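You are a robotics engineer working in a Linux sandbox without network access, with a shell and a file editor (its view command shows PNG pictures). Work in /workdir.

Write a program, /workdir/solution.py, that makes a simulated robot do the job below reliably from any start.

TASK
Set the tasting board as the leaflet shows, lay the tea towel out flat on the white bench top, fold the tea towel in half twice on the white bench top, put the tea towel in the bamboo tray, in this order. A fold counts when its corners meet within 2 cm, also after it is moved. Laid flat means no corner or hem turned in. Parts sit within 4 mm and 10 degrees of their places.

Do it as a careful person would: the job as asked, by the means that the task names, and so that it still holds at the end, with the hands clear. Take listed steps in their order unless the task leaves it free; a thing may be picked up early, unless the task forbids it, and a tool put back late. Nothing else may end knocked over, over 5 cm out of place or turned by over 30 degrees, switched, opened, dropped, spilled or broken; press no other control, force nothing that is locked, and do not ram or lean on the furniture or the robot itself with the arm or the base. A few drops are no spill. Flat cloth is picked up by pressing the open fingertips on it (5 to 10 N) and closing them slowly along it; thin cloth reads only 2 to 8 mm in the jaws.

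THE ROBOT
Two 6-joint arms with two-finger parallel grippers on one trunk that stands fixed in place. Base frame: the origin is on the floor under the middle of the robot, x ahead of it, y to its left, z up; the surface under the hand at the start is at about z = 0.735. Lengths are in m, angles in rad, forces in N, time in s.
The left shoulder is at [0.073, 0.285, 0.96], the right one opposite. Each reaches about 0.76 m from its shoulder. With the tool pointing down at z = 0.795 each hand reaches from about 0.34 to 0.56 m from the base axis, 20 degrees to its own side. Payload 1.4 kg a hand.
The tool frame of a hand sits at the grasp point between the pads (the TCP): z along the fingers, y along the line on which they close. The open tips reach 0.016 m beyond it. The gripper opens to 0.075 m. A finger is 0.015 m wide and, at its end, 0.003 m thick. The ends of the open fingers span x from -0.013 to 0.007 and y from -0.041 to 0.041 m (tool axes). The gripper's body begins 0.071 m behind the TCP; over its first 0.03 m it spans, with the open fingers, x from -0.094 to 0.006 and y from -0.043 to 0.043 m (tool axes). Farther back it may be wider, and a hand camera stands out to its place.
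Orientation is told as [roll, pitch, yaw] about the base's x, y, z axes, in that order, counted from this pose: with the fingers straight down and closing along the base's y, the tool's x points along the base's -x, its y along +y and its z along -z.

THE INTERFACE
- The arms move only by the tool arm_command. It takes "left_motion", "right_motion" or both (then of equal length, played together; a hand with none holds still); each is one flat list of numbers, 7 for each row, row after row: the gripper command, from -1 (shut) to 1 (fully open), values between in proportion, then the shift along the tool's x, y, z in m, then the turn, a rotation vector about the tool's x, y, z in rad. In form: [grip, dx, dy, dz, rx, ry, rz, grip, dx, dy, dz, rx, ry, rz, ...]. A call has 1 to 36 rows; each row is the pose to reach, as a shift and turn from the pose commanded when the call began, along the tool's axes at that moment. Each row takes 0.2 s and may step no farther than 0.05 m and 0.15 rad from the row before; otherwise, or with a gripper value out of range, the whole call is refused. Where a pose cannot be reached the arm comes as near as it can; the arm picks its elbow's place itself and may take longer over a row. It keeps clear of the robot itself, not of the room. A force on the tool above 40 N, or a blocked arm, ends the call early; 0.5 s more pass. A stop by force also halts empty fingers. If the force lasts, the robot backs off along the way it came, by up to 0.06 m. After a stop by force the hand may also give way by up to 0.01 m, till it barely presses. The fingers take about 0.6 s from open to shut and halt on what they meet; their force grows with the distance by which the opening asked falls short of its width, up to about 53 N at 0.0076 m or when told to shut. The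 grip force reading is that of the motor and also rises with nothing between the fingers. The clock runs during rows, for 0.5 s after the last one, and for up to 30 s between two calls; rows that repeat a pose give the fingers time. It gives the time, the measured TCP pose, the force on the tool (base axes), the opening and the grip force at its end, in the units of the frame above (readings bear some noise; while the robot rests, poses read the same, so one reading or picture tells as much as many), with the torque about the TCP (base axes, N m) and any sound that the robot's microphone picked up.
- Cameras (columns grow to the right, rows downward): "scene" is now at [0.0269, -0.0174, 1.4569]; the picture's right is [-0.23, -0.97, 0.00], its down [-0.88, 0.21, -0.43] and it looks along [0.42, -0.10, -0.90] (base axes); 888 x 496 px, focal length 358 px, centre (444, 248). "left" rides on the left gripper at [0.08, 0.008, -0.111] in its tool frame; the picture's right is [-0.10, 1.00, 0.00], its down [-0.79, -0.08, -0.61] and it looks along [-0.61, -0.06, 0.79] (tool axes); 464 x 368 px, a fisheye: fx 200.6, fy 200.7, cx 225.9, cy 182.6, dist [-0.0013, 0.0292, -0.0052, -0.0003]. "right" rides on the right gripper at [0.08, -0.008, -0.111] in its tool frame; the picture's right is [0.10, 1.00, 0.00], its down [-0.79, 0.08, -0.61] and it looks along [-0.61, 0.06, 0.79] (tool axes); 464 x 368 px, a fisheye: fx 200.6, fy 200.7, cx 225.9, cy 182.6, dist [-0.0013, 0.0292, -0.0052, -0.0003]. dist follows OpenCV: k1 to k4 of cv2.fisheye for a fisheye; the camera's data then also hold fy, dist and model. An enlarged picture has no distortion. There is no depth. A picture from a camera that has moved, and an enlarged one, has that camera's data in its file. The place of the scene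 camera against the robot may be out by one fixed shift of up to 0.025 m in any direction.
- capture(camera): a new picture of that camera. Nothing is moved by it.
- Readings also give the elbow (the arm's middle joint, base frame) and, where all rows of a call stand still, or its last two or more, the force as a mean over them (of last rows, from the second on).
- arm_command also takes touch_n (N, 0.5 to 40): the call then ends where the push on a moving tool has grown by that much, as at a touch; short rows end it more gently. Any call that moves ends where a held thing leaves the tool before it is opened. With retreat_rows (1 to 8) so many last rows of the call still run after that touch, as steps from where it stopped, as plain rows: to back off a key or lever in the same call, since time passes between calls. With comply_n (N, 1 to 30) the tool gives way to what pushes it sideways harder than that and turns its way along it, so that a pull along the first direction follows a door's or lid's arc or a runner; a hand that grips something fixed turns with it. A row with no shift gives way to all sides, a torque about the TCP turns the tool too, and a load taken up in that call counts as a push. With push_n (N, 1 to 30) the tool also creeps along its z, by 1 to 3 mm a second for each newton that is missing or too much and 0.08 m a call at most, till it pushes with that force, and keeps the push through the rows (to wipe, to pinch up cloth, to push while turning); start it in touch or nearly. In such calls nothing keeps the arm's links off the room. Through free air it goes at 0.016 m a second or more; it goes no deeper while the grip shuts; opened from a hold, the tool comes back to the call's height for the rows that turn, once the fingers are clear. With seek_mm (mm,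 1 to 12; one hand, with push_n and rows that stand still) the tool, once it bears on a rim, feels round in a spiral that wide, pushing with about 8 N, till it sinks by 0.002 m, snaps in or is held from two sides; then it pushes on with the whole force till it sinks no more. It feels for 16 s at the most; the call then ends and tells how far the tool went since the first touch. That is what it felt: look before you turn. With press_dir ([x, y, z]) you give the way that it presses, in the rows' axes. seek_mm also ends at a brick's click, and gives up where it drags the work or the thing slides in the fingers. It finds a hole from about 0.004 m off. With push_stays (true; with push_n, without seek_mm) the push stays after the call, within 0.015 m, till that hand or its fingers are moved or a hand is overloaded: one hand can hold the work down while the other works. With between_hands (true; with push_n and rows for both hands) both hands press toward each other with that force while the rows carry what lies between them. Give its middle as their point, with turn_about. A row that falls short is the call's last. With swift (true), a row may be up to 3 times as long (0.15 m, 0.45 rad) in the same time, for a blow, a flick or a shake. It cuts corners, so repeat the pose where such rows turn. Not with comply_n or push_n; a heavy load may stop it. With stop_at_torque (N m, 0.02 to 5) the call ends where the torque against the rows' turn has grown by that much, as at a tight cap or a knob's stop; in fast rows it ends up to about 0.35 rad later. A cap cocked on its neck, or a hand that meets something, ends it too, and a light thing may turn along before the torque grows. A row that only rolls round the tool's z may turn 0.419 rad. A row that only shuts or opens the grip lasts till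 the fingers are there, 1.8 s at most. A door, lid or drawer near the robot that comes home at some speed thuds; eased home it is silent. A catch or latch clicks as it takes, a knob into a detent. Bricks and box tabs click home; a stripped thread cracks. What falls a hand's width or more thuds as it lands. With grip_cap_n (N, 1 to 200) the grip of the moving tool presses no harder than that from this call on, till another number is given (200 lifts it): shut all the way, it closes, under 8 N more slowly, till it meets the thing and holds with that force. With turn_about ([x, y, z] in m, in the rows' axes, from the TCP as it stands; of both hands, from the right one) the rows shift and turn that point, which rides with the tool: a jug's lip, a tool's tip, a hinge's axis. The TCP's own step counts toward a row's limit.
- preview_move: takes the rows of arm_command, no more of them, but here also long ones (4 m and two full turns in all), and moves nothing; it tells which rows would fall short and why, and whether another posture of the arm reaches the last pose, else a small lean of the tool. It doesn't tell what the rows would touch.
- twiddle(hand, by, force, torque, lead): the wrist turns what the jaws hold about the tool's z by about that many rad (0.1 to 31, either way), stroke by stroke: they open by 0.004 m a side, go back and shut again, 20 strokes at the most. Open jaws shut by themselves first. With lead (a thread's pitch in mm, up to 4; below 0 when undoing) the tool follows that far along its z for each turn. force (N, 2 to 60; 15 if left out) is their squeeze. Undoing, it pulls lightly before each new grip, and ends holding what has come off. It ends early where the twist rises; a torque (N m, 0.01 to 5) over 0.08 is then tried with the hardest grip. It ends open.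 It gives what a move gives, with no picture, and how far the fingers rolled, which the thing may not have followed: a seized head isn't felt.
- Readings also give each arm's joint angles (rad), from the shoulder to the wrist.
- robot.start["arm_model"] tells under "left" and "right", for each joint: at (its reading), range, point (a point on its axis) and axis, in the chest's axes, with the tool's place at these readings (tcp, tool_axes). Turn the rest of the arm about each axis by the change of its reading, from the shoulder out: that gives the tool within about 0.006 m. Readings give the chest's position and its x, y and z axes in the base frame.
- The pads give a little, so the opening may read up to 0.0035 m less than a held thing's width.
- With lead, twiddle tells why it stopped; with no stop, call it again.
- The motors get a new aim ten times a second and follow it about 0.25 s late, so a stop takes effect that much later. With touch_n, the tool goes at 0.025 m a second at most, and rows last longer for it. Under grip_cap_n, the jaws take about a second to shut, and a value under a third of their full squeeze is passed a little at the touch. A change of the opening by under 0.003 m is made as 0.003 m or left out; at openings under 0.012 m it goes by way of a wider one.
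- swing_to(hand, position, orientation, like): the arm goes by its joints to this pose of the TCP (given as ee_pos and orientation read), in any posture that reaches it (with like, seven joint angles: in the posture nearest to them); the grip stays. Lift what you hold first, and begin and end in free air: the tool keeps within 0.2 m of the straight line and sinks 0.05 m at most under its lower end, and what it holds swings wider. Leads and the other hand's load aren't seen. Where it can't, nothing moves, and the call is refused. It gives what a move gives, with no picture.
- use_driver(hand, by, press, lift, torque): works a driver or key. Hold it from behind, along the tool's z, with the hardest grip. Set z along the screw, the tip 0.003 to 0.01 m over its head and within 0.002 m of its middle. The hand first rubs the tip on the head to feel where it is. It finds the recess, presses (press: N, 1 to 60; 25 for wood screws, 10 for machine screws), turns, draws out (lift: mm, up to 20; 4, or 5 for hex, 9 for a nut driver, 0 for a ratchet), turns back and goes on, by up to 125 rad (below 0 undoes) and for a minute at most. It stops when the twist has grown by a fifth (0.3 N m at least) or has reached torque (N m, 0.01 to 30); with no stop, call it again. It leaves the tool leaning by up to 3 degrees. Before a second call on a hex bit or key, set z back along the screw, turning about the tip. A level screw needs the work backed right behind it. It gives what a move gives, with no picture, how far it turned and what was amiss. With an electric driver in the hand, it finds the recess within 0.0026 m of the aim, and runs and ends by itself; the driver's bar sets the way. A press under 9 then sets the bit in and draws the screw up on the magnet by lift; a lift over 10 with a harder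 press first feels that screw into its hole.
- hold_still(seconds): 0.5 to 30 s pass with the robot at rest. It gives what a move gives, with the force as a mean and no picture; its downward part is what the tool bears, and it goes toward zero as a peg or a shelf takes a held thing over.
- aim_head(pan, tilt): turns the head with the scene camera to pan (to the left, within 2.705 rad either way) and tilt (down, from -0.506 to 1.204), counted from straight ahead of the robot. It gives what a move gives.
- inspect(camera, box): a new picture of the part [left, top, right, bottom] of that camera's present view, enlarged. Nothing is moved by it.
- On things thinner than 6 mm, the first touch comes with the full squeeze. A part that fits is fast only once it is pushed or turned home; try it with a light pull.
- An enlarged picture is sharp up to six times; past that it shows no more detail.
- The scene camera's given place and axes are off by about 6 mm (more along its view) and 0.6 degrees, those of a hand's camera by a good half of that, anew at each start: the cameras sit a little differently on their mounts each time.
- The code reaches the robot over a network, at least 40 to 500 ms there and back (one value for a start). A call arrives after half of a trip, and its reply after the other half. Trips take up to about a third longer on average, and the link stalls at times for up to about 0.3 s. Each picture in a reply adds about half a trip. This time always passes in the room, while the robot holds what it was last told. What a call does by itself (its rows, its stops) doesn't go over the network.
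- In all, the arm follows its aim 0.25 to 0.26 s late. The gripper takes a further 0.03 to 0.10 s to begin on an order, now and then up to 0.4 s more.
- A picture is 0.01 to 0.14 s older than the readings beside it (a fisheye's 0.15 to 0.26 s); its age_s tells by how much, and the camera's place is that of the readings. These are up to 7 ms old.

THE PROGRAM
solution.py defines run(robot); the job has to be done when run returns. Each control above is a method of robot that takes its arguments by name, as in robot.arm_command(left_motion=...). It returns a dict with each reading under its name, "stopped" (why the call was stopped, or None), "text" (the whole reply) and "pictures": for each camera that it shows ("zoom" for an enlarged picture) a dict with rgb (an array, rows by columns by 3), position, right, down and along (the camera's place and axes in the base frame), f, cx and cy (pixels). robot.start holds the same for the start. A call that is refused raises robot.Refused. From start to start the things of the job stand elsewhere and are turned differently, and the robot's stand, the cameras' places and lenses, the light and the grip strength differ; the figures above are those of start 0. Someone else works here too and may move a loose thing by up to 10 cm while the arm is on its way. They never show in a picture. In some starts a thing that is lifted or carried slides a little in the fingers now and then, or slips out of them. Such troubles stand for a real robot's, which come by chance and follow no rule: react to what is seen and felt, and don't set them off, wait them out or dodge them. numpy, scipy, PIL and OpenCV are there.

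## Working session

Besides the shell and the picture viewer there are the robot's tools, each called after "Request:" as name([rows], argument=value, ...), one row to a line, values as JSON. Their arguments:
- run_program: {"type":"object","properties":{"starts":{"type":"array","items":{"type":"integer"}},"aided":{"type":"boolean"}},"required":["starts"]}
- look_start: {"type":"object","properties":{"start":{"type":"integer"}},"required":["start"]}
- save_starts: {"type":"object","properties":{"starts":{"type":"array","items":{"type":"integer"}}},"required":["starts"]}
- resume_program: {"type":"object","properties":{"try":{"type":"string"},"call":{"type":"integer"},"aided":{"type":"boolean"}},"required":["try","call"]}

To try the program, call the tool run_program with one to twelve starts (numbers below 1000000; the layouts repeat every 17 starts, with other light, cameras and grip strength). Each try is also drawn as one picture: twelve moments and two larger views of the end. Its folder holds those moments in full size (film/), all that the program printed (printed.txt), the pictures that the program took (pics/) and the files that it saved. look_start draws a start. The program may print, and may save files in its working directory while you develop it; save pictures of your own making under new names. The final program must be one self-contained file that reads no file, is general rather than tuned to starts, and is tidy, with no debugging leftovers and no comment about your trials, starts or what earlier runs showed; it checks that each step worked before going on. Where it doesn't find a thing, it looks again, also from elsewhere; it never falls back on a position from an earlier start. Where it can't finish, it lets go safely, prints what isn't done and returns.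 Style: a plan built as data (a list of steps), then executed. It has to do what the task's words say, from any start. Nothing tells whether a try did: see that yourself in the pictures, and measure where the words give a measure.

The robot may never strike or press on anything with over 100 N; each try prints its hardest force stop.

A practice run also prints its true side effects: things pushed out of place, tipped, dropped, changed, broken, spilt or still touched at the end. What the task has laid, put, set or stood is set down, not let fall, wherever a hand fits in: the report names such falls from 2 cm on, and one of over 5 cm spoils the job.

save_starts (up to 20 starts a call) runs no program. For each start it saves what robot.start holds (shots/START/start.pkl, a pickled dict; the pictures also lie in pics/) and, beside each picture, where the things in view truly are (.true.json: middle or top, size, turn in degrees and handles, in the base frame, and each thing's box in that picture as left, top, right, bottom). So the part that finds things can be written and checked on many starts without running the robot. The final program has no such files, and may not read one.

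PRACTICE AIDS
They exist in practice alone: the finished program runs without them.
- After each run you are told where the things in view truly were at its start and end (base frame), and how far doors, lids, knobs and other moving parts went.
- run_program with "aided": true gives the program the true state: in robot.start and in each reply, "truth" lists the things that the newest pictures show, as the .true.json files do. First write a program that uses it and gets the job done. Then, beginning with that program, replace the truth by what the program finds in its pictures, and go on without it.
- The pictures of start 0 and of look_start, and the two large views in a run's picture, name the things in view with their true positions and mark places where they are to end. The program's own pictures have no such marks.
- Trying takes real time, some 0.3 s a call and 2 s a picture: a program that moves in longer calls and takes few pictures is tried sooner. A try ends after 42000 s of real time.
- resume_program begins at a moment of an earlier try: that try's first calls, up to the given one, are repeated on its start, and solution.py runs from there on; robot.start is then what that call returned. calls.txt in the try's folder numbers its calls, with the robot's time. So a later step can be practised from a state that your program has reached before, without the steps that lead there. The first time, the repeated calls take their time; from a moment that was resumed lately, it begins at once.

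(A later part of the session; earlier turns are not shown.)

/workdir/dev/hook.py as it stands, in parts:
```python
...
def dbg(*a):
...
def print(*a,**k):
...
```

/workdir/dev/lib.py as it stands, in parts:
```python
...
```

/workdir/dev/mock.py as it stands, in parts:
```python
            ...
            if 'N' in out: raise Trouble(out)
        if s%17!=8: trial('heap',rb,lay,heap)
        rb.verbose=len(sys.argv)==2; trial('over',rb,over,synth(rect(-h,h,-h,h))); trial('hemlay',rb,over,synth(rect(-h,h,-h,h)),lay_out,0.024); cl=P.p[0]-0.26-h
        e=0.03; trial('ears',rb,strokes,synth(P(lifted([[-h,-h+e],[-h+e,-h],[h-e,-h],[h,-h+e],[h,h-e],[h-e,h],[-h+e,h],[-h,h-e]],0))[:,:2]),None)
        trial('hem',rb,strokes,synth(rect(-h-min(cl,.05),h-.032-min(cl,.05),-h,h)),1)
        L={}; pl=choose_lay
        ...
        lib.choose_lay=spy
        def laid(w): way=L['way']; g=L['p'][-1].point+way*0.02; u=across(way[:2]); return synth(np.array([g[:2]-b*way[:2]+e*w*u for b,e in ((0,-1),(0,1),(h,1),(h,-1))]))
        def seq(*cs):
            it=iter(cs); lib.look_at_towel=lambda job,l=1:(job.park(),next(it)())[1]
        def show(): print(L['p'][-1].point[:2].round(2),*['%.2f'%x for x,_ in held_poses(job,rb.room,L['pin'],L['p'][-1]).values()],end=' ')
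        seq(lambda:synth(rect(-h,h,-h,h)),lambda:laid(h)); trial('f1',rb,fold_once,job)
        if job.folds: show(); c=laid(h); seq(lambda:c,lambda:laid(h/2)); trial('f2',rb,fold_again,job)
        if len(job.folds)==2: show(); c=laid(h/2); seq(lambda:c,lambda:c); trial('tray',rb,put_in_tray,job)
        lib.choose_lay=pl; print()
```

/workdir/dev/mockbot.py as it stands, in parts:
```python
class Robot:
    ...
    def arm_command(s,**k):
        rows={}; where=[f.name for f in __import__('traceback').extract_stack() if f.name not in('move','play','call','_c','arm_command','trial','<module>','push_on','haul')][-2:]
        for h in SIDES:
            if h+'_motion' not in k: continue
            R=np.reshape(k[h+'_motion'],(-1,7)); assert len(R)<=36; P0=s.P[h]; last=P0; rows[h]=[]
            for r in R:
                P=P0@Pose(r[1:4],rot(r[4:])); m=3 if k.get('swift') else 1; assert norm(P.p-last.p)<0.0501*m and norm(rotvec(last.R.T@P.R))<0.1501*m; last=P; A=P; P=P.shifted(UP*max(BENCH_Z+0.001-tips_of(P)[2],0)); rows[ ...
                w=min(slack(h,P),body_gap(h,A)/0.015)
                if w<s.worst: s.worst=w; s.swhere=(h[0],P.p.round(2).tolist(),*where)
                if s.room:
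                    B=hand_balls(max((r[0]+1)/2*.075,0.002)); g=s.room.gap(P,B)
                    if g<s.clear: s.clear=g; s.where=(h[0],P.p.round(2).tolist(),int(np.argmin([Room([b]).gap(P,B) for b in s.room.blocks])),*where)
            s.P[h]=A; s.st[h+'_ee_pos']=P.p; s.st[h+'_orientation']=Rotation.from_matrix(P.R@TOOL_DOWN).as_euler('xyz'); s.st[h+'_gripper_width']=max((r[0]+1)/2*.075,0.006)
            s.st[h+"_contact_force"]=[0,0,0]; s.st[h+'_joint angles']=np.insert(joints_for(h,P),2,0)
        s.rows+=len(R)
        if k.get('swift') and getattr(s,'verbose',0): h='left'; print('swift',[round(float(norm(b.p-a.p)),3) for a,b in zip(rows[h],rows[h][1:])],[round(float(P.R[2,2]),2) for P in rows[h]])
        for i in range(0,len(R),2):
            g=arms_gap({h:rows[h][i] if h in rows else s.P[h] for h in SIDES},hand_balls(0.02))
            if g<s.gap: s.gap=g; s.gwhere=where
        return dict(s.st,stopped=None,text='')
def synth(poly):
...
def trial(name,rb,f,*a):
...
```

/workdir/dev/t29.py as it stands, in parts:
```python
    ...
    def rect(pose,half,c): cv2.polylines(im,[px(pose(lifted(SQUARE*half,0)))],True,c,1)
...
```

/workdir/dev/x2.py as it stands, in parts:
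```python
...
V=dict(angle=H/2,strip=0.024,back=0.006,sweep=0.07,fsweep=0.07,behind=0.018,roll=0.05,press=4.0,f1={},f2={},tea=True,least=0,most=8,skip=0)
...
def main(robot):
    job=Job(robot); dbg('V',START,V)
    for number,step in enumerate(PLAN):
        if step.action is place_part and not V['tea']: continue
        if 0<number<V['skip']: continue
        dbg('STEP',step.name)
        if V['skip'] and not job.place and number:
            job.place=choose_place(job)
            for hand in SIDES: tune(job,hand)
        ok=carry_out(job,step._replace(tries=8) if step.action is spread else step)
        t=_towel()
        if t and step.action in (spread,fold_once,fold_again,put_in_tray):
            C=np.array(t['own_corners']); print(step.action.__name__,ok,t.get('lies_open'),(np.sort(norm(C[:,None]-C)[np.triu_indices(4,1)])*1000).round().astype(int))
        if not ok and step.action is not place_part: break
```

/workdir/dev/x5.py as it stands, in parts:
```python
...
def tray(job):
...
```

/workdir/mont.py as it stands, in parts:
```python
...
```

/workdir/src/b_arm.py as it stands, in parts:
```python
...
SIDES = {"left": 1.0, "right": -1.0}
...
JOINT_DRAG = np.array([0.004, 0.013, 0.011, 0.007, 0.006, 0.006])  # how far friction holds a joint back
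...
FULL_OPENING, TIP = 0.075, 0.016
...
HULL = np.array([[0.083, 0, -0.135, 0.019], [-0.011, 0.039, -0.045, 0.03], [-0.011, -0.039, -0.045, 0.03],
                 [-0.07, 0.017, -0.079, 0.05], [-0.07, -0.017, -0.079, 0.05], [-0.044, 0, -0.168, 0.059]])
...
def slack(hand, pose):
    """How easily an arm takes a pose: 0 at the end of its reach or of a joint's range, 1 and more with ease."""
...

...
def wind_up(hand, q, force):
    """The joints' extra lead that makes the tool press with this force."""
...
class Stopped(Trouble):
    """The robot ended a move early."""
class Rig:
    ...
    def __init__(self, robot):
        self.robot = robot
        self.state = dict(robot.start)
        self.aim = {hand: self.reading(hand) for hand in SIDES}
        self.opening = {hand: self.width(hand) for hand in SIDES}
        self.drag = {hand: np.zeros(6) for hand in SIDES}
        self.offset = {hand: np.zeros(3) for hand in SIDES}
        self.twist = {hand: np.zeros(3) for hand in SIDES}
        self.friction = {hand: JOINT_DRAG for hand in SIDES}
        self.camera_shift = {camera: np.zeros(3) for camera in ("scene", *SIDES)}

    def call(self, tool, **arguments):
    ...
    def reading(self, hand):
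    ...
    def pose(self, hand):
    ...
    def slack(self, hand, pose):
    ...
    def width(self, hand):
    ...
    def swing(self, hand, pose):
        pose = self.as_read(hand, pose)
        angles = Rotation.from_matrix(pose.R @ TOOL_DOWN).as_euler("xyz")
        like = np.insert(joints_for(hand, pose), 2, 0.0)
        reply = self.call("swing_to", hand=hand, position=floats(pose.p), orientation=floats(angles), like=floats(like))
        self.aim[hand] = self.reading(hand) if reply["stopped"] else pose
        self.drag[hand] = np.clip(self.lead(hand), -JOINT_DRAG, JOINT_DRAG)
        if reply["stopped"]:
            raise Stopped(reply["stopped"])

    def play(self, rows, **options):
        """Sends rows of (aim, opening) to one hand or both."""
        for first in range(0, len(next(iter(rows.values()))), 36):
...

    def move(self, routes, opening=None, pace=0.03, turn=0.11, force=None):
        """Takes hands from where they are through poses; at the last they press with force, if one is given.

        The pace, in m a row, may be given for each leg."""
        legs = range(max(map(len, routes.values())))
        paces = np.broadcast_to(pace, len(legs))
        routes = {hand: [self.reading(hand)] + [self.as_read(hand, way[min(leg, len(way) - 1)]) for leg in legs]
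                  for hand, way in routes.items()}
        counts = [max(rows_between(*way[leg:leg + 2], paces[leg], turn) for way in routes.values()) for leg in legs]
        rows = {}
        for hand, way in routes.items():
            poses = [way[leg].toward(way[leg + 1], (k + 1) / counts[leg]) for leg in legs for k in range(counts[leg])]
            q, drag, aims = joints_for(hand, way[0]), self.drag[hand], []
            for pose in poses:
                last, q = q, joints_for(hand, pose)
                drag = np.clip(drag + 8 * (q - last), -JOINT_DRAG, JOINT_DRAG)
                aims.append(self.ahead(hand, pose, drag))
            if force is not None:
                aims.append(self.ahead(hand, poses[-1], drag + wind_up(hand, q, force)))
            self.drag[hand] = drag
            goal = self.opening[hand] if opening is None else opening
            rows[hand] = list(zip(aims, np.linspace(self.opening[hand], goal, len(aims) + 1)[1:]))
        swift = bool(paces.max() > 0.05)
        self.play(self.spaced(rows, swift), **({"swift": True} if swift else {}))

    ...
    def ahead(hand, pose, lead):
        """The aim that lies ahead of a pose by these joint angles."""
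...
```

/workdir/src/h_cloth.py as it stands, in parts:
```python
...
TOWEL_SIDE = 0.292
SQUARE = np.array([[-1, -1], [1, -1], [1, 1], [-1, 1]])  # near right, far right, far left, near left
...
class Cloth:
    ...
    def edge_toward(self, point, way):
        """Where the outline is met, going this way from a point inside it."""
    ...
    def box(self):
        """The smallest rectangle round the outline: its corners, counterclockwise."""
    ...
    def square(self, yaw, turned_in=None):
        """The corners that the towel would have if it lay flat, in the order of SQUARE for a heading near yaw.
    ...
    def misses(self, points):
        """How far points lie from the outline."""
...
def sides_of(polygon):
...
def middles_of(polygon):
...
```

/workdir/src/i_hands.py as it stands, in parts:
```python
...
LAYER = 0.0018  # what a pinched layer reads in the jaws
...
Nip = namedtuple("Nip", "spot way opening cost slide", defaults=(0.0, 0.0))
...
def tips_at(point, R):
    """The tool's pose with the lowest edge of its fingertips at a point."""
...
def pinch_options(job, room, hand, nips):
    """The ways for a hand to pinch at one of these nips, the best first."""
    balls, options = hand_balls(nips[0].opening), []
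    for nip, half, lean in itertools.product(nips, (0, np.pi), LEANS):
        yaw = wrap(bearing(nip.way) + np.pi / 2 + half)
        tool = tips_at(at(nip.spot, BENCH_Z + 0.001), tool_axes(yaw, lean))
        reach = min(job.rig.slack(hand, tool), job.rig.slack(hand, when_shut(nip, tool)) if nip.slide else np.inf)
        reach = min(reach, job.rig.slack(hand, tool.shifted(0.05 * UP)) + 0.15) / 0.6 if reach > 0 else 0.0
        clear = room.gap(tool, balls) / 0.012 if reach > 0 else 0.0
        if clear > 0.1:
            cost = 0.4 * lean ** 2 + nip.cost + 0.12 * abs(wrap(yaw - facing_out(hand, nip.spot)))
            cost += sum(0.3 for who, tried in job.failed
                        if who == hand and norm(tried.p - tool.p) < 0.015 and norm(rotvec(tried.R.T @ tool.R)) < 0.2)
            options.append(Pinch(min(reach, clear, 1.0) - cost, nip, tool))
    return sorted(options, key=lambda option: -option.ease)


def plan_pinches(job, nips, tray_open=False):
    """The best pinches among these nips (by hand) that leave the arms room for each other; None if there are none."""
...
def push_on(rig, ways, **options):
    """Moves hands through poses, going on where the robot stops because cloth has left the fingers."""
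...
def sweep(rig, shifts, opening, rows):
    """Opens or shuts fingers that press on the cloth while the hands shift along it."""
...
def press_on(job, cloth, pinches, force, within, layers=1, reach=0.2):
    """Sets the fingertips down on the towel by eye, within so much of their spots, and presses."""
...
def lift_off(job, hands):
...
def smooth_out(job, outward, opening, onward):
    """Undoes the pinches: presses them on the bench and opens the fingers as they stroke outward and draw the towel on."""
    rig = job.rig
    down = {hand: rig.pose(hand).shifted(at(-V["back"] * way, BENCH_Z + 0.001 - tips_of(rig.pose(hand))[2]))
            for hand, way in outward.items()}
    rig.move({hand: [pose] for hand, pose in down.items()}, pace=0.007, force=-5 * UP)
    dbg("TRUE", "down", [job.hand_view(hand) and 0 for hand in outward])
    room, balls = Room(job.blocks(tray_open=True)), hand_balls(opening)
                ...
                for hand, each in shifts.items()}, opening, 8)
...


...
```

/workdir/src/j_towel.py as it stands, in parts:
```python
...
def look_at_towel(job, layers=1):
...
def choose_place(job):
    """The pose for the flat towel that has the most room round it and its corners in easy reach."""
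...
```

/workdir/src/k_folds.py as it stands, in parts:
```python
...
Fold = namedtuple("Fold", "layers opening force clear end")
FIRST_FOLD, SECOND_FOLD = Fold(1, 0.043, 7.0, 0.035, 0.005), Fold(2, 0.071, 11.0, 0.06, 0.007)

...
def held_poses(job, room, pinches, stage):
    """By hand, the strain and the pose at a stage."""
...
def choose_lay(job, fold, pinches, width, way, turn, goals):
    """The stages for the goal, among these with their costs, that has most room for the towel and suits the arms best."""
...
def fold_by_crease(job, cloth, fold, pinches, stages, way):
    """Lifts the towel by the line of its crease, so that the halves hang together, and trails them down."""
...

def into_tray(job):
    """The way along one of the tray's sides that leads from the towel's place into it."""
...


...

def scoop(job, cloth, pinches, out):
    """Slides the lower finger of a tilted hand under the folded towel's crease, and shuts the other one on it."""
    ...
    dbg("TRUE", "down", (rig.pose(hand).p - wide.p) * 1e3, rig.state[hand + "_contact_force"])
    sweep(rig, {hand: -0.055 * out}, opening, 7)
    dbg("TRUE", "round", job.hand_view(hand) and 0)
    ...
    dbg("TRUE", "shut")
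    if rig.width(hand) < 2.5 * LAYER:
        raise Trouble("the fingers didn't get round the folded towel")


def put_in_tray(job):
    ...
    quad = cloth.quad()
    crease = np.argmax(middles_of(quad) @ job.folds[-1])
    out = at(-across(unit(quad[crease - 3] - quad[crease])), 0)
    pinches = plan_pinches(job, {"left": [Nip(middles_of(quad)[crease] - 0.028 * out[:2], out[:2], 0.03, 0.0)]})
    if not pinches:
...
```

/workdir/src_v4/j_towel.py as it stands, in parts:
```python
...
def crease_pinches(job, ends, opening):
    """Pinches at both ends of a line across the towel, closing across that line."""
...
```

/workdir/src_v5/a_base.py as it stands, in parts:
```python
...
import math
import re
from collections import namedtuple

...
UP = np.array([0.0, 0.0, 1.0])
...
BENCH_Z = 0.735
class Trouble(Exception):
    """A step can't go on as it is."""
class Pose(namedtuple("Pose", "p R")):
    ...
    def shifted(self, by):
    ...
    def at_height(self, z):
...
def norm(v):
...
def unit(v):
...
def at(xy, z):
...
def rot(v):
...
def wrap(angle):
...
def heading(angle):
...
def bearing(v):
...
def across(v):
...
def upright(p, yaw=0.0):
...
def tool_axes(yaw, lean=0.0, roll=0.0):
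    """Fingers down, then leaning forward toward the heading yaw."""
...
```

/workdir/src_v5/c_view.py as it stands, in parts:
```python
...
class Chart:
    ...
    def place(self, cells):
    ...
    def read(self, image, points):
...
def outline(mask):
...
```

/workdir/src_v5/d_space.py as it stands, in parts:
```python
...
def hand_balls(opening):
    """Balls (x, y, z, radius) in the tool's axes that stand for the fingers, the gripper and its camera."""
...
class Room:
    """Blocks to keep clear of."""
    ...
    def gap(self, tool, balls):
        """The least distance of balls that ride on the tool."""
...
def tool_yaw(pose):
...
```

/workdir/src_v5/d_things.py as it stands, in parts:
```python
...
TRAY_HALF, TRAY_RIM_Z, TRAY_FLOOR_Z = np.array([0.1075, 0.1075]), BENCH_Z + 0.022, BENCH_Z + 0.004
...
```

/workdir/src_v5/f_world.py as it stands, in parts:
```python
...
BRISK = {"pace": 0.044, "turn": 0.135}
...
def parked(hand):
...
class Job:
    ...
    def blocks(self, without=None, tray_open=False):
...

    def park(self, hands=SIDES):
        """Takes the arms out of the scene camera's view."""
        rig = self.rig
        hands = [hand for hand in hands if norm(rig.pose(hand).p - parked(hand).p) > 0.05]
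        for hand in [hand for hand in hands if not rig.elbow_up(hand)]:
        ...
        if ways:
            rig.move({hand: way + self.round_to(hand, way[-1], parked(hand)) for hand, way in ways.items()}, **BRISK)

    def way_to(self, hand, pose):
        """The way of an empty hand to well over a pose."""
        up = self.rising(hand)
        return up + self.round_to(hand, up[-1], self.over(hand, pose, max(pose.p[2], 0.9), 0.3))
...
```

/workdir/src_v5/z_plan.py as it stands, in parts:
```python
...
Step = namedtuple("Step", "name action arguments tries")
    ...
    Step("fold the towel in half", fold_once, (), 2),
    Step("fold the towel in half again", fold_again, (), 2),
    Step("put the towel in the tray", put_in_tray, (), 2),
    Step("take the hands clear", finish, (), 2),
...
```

```bash
cd /workdir
python3 - <<'EOF'
def sub(path,a,b):
    s=open(path).read(); assert s.count(a)>=1,(path,a); open(path,'w').write(s.replace(a,b))
p='src/b_arm.py'
sub(p,'''            short = re.search(r"\\w+ hand out of reach[^\\n]*", reply["text"])
            for hand in rows:
                self.aim[hand], self.opening[hand] = part[hand][-1]
                if reply["stopped"] or short:
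                    self.aim[hand] = self.reading(hand)
            if reply["stopped"] or short:
                raise Stopped(reply["stopped"] or short.group(0))
''','''            short = [hand for hand in rows if f"{hand} hand out of reach" in reply["text"]]
            for hand in rows:
                self.aim[hand], self.opening[hand] = part[hand][-1]
                if reply["stopped"] or hand in short:
                    self.aim[hand] = self.reading(hand)
            if reply["stopped"] or short:
                self.unsure.update(rows)
                raise Stopped(reply["stopped"] or f"the {short[0]} hand's way is out of reach")
''')
sub(p,'''        self.friction = {hand: JOINT_DRAG for hand in SIDES}
''','''        self.friction = {hand: JOINT_DRAG for hand in SIDES}
        self.unsure = set()  # the hands whose aims the robot may have changed
''')
sub(p,'''        if reply["stopped"]:
            raise Stopped(reply["stopped"])

''','''        if reply["stopped"]:
            raise Stopped(reply["stopped"])
        self.unsure.discard(hand)

''')
sub(p,'''    def move(self, routes, opening=None, pace=0.03, turn=0.11, force=None):
        """Takes hands from where they are through poses; at the last they press with force, if one is given.

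        The pace, in m a row, may be given for each leg."""''','''    def move(self, routes, opening=None, pace=0.03, turn=0.11, press=0.0, then_press=0.0):
        """Takes hands from where they are through poses; they may press down all the way, or at its end.

        The pace, in m a row, may be given for each leg."""''')
sub(p,'''                aims.append(self.ahead(hand, pose, drag))
            if force is not None:
                aims.append(self.ahead(hand, poses[-1], drag + wind_up(hand, q, force)))
''','''                aims.append(self.ahead(hand, pose, drag + wind_up(hand, q, -press * UP) if press else drag))
            if then_press:
                aims.append(self.ahead(hand, poses[-1], drag + wind_up(hand, q, -then_press * UP)))
''')
sub('src/a_base.py',"import re\n","")
p='src/f_world.py'
sub(p,'''**BRISK)

    def way_to(''','''**BRISK)
        for hand in [hand for hand in wanted if hand in rig.unsure]:
            rig.swing(hand, parked(hand))

    def way_to(''')
sub(p,"def park(self, hands=SIDES):","def park(self, wanted=SIDES):")
sub(p,"hands = [hand for hand in hands if norm(rig.pose(hand).p - parked","hands = [hand for hand in wanted if norm(rig.pose(hand).p - parked")
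sub('src/i_hands.py',"force=-5 * UP","then_press=5.0")
p='src/k_folds.py'
s=open(p).read()
a=s.index('def into_tray('); b=s.index('def scoop(')
s=s[:a]+'''def crease_pinches(job, cloth, fold, middle, line, insets):
    """Pinches at both ends of a crease that runs through a point from right to left, so far inside the outline."""
    nips = [[Nip(cloth.edge_toward(middle, side * line) - side * inset * line, across(line), fold.opening, 0.0)]
            for side, inset in zip((-1, 1), insets)]
    pinches = plan_pinches(job, dict(zip(("right", "left"), nips)))
    if not pinches:
        raise Trouble("the ends of the towel's crease are out of reach")
    dbg("crease pinches", *[(h, p.nip.spot.round(3).tolist(), p.tool.R[:, 2].round(2).tolist(), round(tool_yaw(p.tool), 2), round(p.ease, 2)) for h, p in pinches.items()])
    return pinches


def fold_across(job, cloth, fold, middle, line, insets):
    """Folds the towel so that its crease lies toward the robot."""
    pinches, way = crease_pinches(job, cloth, fold, middle, line, insets), -job.place.R[:, 0]
    goals = [(3 * norm(np.subtract(offset, [-0.02, 0])), job.place([*offset, 0])[:2])
             for offset in itertools.product(np.arange(-0.06, 0.03, 0.015), np.arange(-0.04, 0.07, 0.02))]
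    turn = wrap(bearing(way) - bearing(across(line)))
    fold_by_crease(job, cloth, fold, pinches, choose_lay(job, fold, pinches, TOWEL_SIDE / fold.layers, way, turn, goals), way)


def slide_towel(job, cloth, layers, turns, goal):
    """Presses the open fingertips on the folded towel's middle and slides it to a goal, turning it by one of these angles."""
    rig, room, balls, quad = job.rig, Room(job.blocks()), hand_balls(FULL_OPENING), cloth.quad()
    middle, long = quad.mean(0), np.argmax(sides_of(quad))
    nips = [Nip(middle, heading(bearing(quad[long - 3] - quad[long]) + angle), FULL_OPENING, 0.3 * abs(angle))
            for angle in np.arange(-1, 3) * np.pi / 4]
    options = []
    for hand, turn in itertools.product(SIDES, turns):
        for each in pinch_options(job, room, hand, nips):
            way = [upright(at(middle + share * (goal - middle), 0), share * turn) @ each.tool.shifted(at(-middle, 0))
                   for share in (0.25, 0.5, 0.75, 1.0)]
            ease = min(min(rig.slack(hand, pose) / 0.6, room.gap(pose, balls) / 0.012) for pose in way)
            options.append((min(ease, 1.0) + each.ease if ease > 0 else -np.inf, hand, each, way, turn))
    ease, hand, each, way, turn = max(options, key=lambda option: option[0], default=[-np.inf] * 5)
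    if ease == -np.inf:
        raise Trouble("the towel's middle is out of reach")
    dbg("slide", hand, ease, turn, middle, goal, tool_yaw(each.tool))
    press_on(job, cloth, {hand: each}, V["twist"], 0.012, layers)
    push_on(rig, {hand: [pose.at_height(rig.pose(hand).p[2]) for pose in way]}, pace=0.01, turn=0.08, press=V["twist"])
    dbg("TRUE", "slid", rig.state[hand + "_contact_force"])
    lift_off(job, [hand])
    job.folds = [heading(bearing(way) + turn) for way in job.folds]


def fold_once(job):
    cloth = look_at_towel(job)
    ends = middles_of(cloth.square(job.place.yaw))[[0, 2]]
    fold_across(job, cloth, FIRST_FOLD._replace(**V["f1"]), ends.mean(0), unit(ends[1] - ends[0]), (0.009, 0.009))
    cloth = look_at_towel(job, 2)
    dbg("FOLD1", sides_of(cloth.quad()), sides_of(cloth.box()), cloth.misses(cloth.quad()))


def last_crease(job, quad):
    """The number of the side that is the last fold's crease, and the way out across it."""
    side = np.argmax(middles_of(quad) @ job.folds[-1])
    return side, -across(unit(quad[side - 3] - quad[side]))


def turn_lengthwise(job):
    """Turns the doubled towel so that an end points to the robot."""
    cloth = look_at_towel(job, 2)
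    turns = wrap(job.place.yaw + np.array([-0.5, 0.5]) * np.pi - bearing(last_crease(job, cloth.quad())[1]))
    slide_towel(job, cloth, 2, turns[np.abs(turns) < 2.2], job.place.p[:2])


def fold_again(job):
    cloth = look_at_towel(job, 2)
    quad = cloth.quad()
    side, out = last_crease(job, quad)
    leftward = out @ job.place.R[:2, 1] > 0
    dbg("QUAD", sides_of(quad), out)
    fold_across(job, cloth, SECOND_FOLD._replace(**V["f2"]), quad.mean(0), out if leftward else -out, V["insets"][::-1] if leftward else V["insets"])
    cloth = look_at_towel(job, 4)
    dbg("FOLD2", sides_of(cloth.quad()), sides_of(cloth.box()), cloth.misses(cloth.quad()))


def into_tray(job):
    """The way along one of the tray's sides that leads from the towel's place into it."""
    ways = heading(job.tray.yaw + np.arange(4) * np.pi / 2)
    return ways[np.argmax(ways @ (job.tray.p - job.place.p)[:2])]


def turn_to_tray(job):
    """Slides the folded towel in front of the tray, with its last crease toward it."""
    cloth, way = look_at_towel(job, 4), into_tray(job)
    goal = job.tray.p[:2] - (TRAY_HALF[0] + 0.11 + TOWEL_SIDE / 4) * way
    slide_towel(job, cloth, 4, [wrap(bearing(way) - bearing(last_crease(job, cloth.quad())[1]))], goal)


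'''+s[b:]
s=s.replace('''    crease = np.argmax(middles_of(quad) @ job.folds[-1])
    out = at(-across(unit(quad[crease - 3] - quad[crease])), 0)
''','''    crease, out = last_crease(job, quad)
    out = at(out, 0)
''')
s=s.replace("Fold(2, 0.071, 11.0, 0.06, 0.007)","Fold(2, 0.043, 10.0, 0.035, 0.007)")
s=s.replace("sweep(rig, {hand: -0.055 * out}, opening, 7)","sweep(rig, {hand: -V[\"under\"] * out}, opening, 8)").replace("rig.width(hand) < 2.5 * LAYER","rig.width(hand) < 1.2 * LAYER")
open(p,'w').write(s)
p='src/z_plan.py'
sub(p,'''    Step("fold the towel in half again", fold_again, (), 2),
''','''    Step("turn the towel lengthwise", turn_lengthwise, (), 2),
    Step("fold the towel in half again", fold_again, (), 2),
    Step("turn the towel to the tray", turn_to_tray, (), 2),
''')
p='dev/x2.py'
sub(p,"V=dict(","V=dict(twist=7.0,insets=(0.012,0.018),under=0.075,folds=[],")
sub(p,"(spread,fold_once,fold_again,put_in_tray)","(spread,fold_once,turn_lengthwise,fold_again,turn_to_tray,put_in_tray)")
sub(p,"job.place=choose_place(job)\n","job.place=choose_place(job); job.folds=[np.array(f,float) for f in V['folds']]\n")
p='dev/mock.py'
s=open(p).read(); a=s.index("        def laid(w)"); b=s.index("        lib.choose_lay=pl")
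s=s[:a]+'''        def laid(w): way=L['way']; g=L['p'][-1].point+way*0.02; u=across(way[:2]); return synth(np.array([g[:2]-b*way[:2]+e*w*u for b,e in ((0,-1),(0,1),(h,1),(h,-1))]))
        def seq(*cs):
            it=iter(cs); lib.look_at_towel=lambda job,l=1:(job.park(),next(it)())[1]
        def show(): print(L['p'][-1].point[:2].round(2),*['%.2f'%x for x,_ in held_poses(job,rb.room,L['pin'],L['p'][-1]).values()],end=' ')
        if rb.verbose: lib.dbg=lambda *a:a[0] in('slide','crease pinches') and print('\\n',*a)
        seq(lambda:synth(rect(-h,h,-h,h)),lambda:laid(h)); trial('f1',rb,fold_once,job)
        if job.folds:
            show(); c=laid(h); seq(lambda:c); trial('turn',rb,turn_lengthwise,job)
            c=synth(rect(-h,h,-h/2,h/2)); seq(lambda:c,lambda:laid(h/2)); trial('f2',rb,fold_again,job)
        if len(job.folds)==2:
            show(); c=laid(h/2); seq(lambda:c); trial('turn',rb,turn_to_tray,job)
            w=into_tray(job); g=job.tray.p[:2]-(TRAY_HALF[0]+0.11+h/2)*w; c=synth(g+SQUARE@np.array([w,across(w)])*h/2); seq(lambda:c,lambda:c); trial('tray',rb,put_in_tray,job)
'''+s[b:]
s=s.replace("        e=0.03; trial('ears'","        e=0.03; 0 and trial('ears'").replace("        trial('hem',rb,strokes","        0 and trial('hem',rb,strokes").replace("if s%17!=8: trial('heap'","if 0: trial('heap'")
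open(p,'w').write(s)
sub('dev/mockbot.py',"getattr(s,'verbose',0): h='left'","0: h='left'")
EOF
grep -n "force=" src/*.py; cd dev; python3 build.py x2.py; timeout 500 python3 mock.py 5
```

```text
2620 lines
5 [0.4 0.1] over hemlay 
 crease pinches ('right', [0.4, -0.038], [0.0, 0.0, -1.0], 1.57, 0.89) ('left', [0.4, 0.238], [0.0, -0.12, -0.99], -1.57, 0.83)
f1 [0.42 0.14] 0.00 0.00 
 slide left 1.955152778693383 -1.5707963705062848 [0.468 0.14 ] [0.4 0.1] 4.371138828673793e-08
turn f2[the ends of the towels crease are out of reach] 
```

```bash
cd /workdir/dev; cat > t34.py <<'EOF'
from lib import *
import lib
for name in ('gap',):
  for y0 in (0.0,):
    print('rows: spacing; cols: (yawL, leanL, yawR, leanR)')
    confs=[(-1.57,l,1.57,l) for l in (0.38,0.5,0.62,0.75,0.87)]+[(1.57,-l,-1.57,-l) for l in (0.12,0.25,0.38,0.5,0.62)]+[(-1.57,0.62,-1.57,-0.38),(-1.57,0.75,-1.57,-0.5)]
    print('      ',*[f'{c[0]:4.1f}/{c[1]:5.2f}' for c in confs])
    for d in (0.10,0.11,0.12,0.13):
        out=[]
        for yl,ll,yr,lr in confs:
            P={'left':tips_at([0.43,y0+d/2,BENCH_Z],tool_axes(yl,ll)),'right':tips_at([0.43,y0-d/2,BENCH_Z],tool_axes(yr,lr))}
            g=[]
            for cloud,m in ((hand_balls(0.05),0),(HULL,0)):
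                l,r=(P[h](cloud[:,:3]) for h in SIDES); g.append((norm(l[:,None]-r)-cloud[:,3:]-cloud[:,3]).min())
            out.append(f'{g[0]*1e3:4.0f},{g[1]*1e3:4.0f} ')
        print(d,*out)
    print('slack',*[f"{slack('left',tips_at([0.43,y0+0.06,BENCH_Z],tool_axes(c[0],c[1]))):10.2f}" for c in confs])
    print('low  ',*[f"{(lambda P,B:((P(B[:,:3])[:,2]-B[:,3])[B[:,2]<-0.04].min()-BENCH_Z)*1e3)(tips_at([0.43,y0+0.06,BENCH_Z],tool_axes(c[0],c[1])),hand_balls(0.02)):10.0f}" for c in confs])
    print('lowT ',*[f"{(lambda P,B:((P(B[:,:3])[:,2]-B[:,3])[B[:,2]<-0.04].min()-BENCH_Z)*1e3)(tips_at([0.43,y0+0.06,BENCH_Z+.006],rot([0,-0.8,0])@tool_axes(c[0],c[1])),hand_balls(0.02)):10.0f}" for c in confs])
EOF
python3 t34.py
```

```text
rows: spacing; cols: (yawL, leanL, yawR, leanR)
       -1.6/ 0.38 -1.6/ 0.50 -1.6/ 0.62 -1.6/ 0.75 -1.6/ 0.87  1.6/-0.12  1.6/-0.25  1.6/-0.38  1.6/-0.50  1.6/-0.62 -1.6/ 0.62 -1.6/ 0.75
0.1  -18, -72   -14, -43     3, -14    31,  18    58,  47    -7,  -3   -31, -37    -2,   8    34,  50    71,  92    24,  16    52,  48 
0.11  -12, -62   -12, -33    13,  -4    41,  28    68,  57   -11, -13   -31, -27     8,  18    44,  60    81, 102    33,  24    60,  57 
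0.12  -11, -52    -2, -23    23,   6    51,  38    78,  67   -21, -23   -21, -17    18,  28    54,  70    91, 112    43,  33    68,  66 
0.13  -15, -42     8, -13    33,  16    61,  48    88,  77   -31, -33   -11,  -7    28,  38    64,  80   101, 122    51,  41    76,  75 
slack       3.85       4.35       4.80       4.27       3.67       0.19       0.36       0.54       0.68       0.79       4.80       4.27
low           50         47         43         25          8         44         32         20          8         -4         43         25
lowT          28         26         23         18          6         24         15          7         -1        -10         23         18
```

```bash
cd /workdir; sed -i 's/itertools.product(nips, (0, np.pi), LEANS):/itertools.product(nips, (0, np.pi), (*LEANS, 0.72)):/' src/i_hands.py; cd dev; python3 build.py x2.py; timeout 500 python3 mock.py 5;  (timeout 500 python3 mock.py 0 1 2 3 4 6 7 > /tmp/m1.txt &); timeout 500 python3 mock.py 8 9 10 11 12 13 14 15 16; cat /tmp/m1.txt; grep -n "FOLD1\|STEP" ../runs/027*/dbg.txt; sed -n '764,772p' ../runs/027*/calls.txt | cut -c1-100; head -3 ../runs/027*/calls.txt | cut -c1-200; wc -l ../runs/027*/calls.txt ../runs/034*/calls.txt
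```

```text
2620 lines
5 [0.4 0.1] over hemlay 
 crease pinches ('right', [0.4, -0.038], [0.0, 0.0, -1.0], 1.57, 0.89) ('left', [0.4, 0.238], [0.0, -0.12, -0.99], -1.57, 0.83)
f1 [0.42 0.14] 0.00 0.00 
 slide left 1.955152778693383 -1.5707963705062848 [0.468 0.14 ] [0.4 0.1] 4.371138828673793e-08
turn 
 crease pinches ('right', [0.4, 0.044], [-0.0, 0.66, -0.75], 1.57, 0.7) ('left', [0.4, 0.162], [0.0, -0.66, -0.75], -1.57, np.float64(0.32))
f2[gap -28 [slip_out, lift_off] ] [0.38 0.08] 0.00 0.00 
 slide left 1.9367495549093614 -1.5707964022927978 [0.438 0.08 ] [0.36   0.1345] 7.549790126404332e-08
turn tray 
8 [0.45 0.19] over[clear 2 (l, [0.58, 0.28, 0.76], 4, turn_over, release) ] hemlay f1 [0.41 0.16] 0.00 0.00 turn f2[gap -25 [press_on, settle] ] [0.43 0.18] 0.00 0.50 turn tray[clear -1 (l, [0.16, 0.43, 0.8], 0, put_in_tray, move_held) ] 
9 [ 0.42 -0.05] over hemlay f1 [ 0.4  -0.05] 0.00 0.00 turn f2[gap -6 [press_on, settle] ] [ 0.4  -0.07] 0.00 0.00 turn tray 
10 [0.41 0.07] over hemlay f1[gap -1 [slip_out, lift_off] ] [0.38 0.07] 0.00 0.00 turn f2[gap -12 [press_on, settle] ] [0.4  0.11] 0.00 0.00 turn tray 
11 [0.45 0.03] over hemlay f1 [0.42 0.03] 0.00 0.00 turn f2[gap -7 [press_on, settle] ] [ 0.41 -0.01] 0.00 0.00 turn tray 
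12 [ 0.41 -0.05] over hemlay f1 [ 0.4  -0.05] 0.00 0.00 turn f2[gap -7 [press_on, settle] ] [ 0.4  -0.07] 0.00 0.00 turn tray 
13 [ 0.46 -0.06] over hemlay f1 [ 0.43 -0.07] 0.00 0.00 turn f2[gap -9 [press_on, settle] ] [ 0.43 -0.07] 0.00 0.00 turn tray 
14 [ 0.43 -0.  ] over hemlay f1 [ 0.42 -0.  ] 0.00 0.00 turn f2[gap -5 [press_on, settle] ] [ 0.42 -0.02] 0.00 0.00 turn tray 
15 [0.42 0.01] over hemlay f1 [0.4  0.01] 0.00 0.00 turn f2[gap -7 [press_on, settle] ] [ 0.4  -0.03] 0.00 0.00 turn tray 
16 [ 0.43 -0.  ] over hemlay f1 [ 0.42 -0.  ] 0.00 0.00 turn f2[gap -5 [press_on, settle] ] [ 0.42 -0.02] 0.00 0.00 turn tray 
0 [ 0.41 -0.09] over hemlay f1 [ 0.41 -0.07] 0.00 0.00 turn f2[gap -10 [press_on, settle] ] [ 0.41 -0.03] 0.00 0.00 turn tray 
1 [ 0.41 -0.06] over hemlay f1 [ 0.4  -0.06] 0.00 0.00 turn f2[the ends of the towels crease are out of reach] 
2 [ 0.45 -0.  ] over hemlay f1 [ 0.42 -0.  ] 0.00 0.00 turn f2[gap -4 [press_on, settle] ] [ 0.41 -0.02] 0.00 0.00 turn tray 
3 [0.44 0.06] over hemlay f1 [0.43 0.06] 0.00 0.00 turn f2[gap -10 [press_on, settle] ] [0.43 0.04] 0.00 0.00 turn tray 
4 [0.43 0.01] over hemlay f1 [0.42 0.01] 0.00 0.00 turn f2[gap -6 [press_on, settle] ] [ 0.42 -0.03] 0.00 0.00 turn tray 
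6 [ 0.45 -0.02] over hemlay f1 [ 0.44 -0.02] 0.00 0.00 turn f2[gap -3 [press_on, settle] ] [ 0.42 -0.06] 0.00 0.07 turn tray 
7 [ 0.44 -0.06] over hemlay f1 [ 0.43 -0.07] 0.00 0.00 turn f2[gap -10 [press_on, settle] ] [ 0.43 -0.07] 0.00 0.00 turn tray 
11:  13 1016.6 STEP fold1
44:  64 1095.0 FOLD1 [0.297 0.137 0.291 0.148]
46:  64 1095.0 STEP fold2
69:  95 1149.3 STEP tray
764 1095.3 s capture
765 1095.9 s inspect
766 1096.8 s inspect
767 1097.6 s inspect
768 1098.1 s inspect
769 1098.7 s inspect
770 1099.2 s capture
771 1100.0 s inspect
772 1100.8 s inspect
1 1.3 s aim_head
2 6.3 s arm_command
3 6.7 s capture
  828 ../runs/027_start184/calls.txt
 1523 ../runs/034_start192/calls.txt
 2351 total
```

```bash
cd /workdir; ls; wc -l src/*.py; cat dev/x2.py; cat dev/variants.py; cat dev/build.py
```

```text
dev
mont.py
pics
runs
shots
solution.py
src
src_v2
src_v3
src_v4
src_v5
start0
   108 src/a_base.py
   286 src/b_arm.py
   267 src/c_view.py
   106 src/d_space.py
   117 src/d_things.py
   182 src/e_find.py
   222 src/f_world.py
   285 src/g_tea.py
   166 src/h_cloth.py
   249 src/i_hands.py
   264 src/j_towel.py
   206 src/k_folds.py
    64 src/z_plan.py
  2522 total
import os
START=int(os.getcwd().rsplit('start',1)[1].split('_')[0]) if 'start' in os.getcwd() else 0
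H=np.pi/2
V=dict(twist=7.0,insets=(0.012,0.018),under=0.075,folds=[],angle=H/2,strip=0.024,back=0.006,sweep=0.07,fsweep=0.07,behind=0.018,roll=0.05,press=4.0,f1={},f2={},tea=True,least=0,most=8,skip=0)
STROKES=[]; VARIANTS={}
exec(open('/workdir/dev/variants.py').read())
V.update(VARIANTS.get(START,{}))
_R=dict(n=0,s=0)
def next_round(flat,last):
    n=_R['n']; _R['n']+=last!='corners'; dbg('FLAT',flat)
    if last=='corners': return False
    return flat and n>=V['least'] or n>=V['most']
def next_stroke():
    _R['s']+=1
    if STROKES: V.update(STROKES[(START+_R['s'])%len(STROKES)])
def main(robot):
    job=Job(robot); dbg('V',START,V)
    for number,step in enumerate(PLAN):
        if step.action is place_part and not V['tea']: continue
        if 0<number<V['skip']: continue
        dbg('STEP',step.name)
        if V['skip'] and not job.place and number:
            job.place=choose_place(job); job.folds=[np.array(f,float) for f in V['folds']]
            for hand in SIDES: tune(job,hand)
        ok=carry_out(job,step._replace(tries=8) if step.action is spread else step)
        t=_towel()
        if t and step.action in (spread,fold_once,turn_lengthwise,fold_again,turn_to_tray,put_in_tray):
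            C=np.array(t['own_corners']); print(step.action.__name__,ok,t.get('lies_open'),(np.sort(norm(C[:,None]-C)[np.triu_indices(4,1)])*1000).round().astype(int))
        if not ok and step.action is not place_part: break
VARIANTS={192:dict(tea=False,least=2,most=3)}
"""build.py [final | extra.py ...]: joins src/ into solution.py"""
import sys,glob,re
src='\n\n'.join(open(f).read() for f in sorted(glob.glob('/workdir/src/*.py')))
if sys.argv[1:]==['final']:
    src=re.sub(r'(?m)^ *(else:\n *)?dbg\(.*\n(?= *\S|\n)',lambda m:'',src) if False else src
    src=re.sub(r'(?m)^( *)else:\n\1    dbg\(.*\n(?!\1    )','',src)
    src=re.sub(r'(?m)^ *dbg\(.*\n','',src)
else:
    src+='\n\n'+open('/workdir/dev/hook.py').read()+''.join('\n\n'+open(f).read() for f in sys.argv[1:])
compile(src,'solution.py','exec')
open('/workdir/solution.py','w').write(src); print(len(src.splitlines()),'lines')

import ast as _ast, collections as _c
_t=_ast.parse(''.join(open(f).read()+'\n' for f in sorted(__import__('glob').glob('/workdir/src/*.py'))))
_n=[x.name for x in _t.body if isinstance(x,(_ast.FunctionDef,_ast.ClassDef))]+[t.id for x in _t.body if isinstance(x,_ast.Assign) for T in x.targets for t in _ast.walk(T) if isinstance(t,_ast.Name)]
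_d=[k for k,v in _c.Counter(_n).items() if v>1]
assert not _d,('DUPLICATE NAMES',_d)
```

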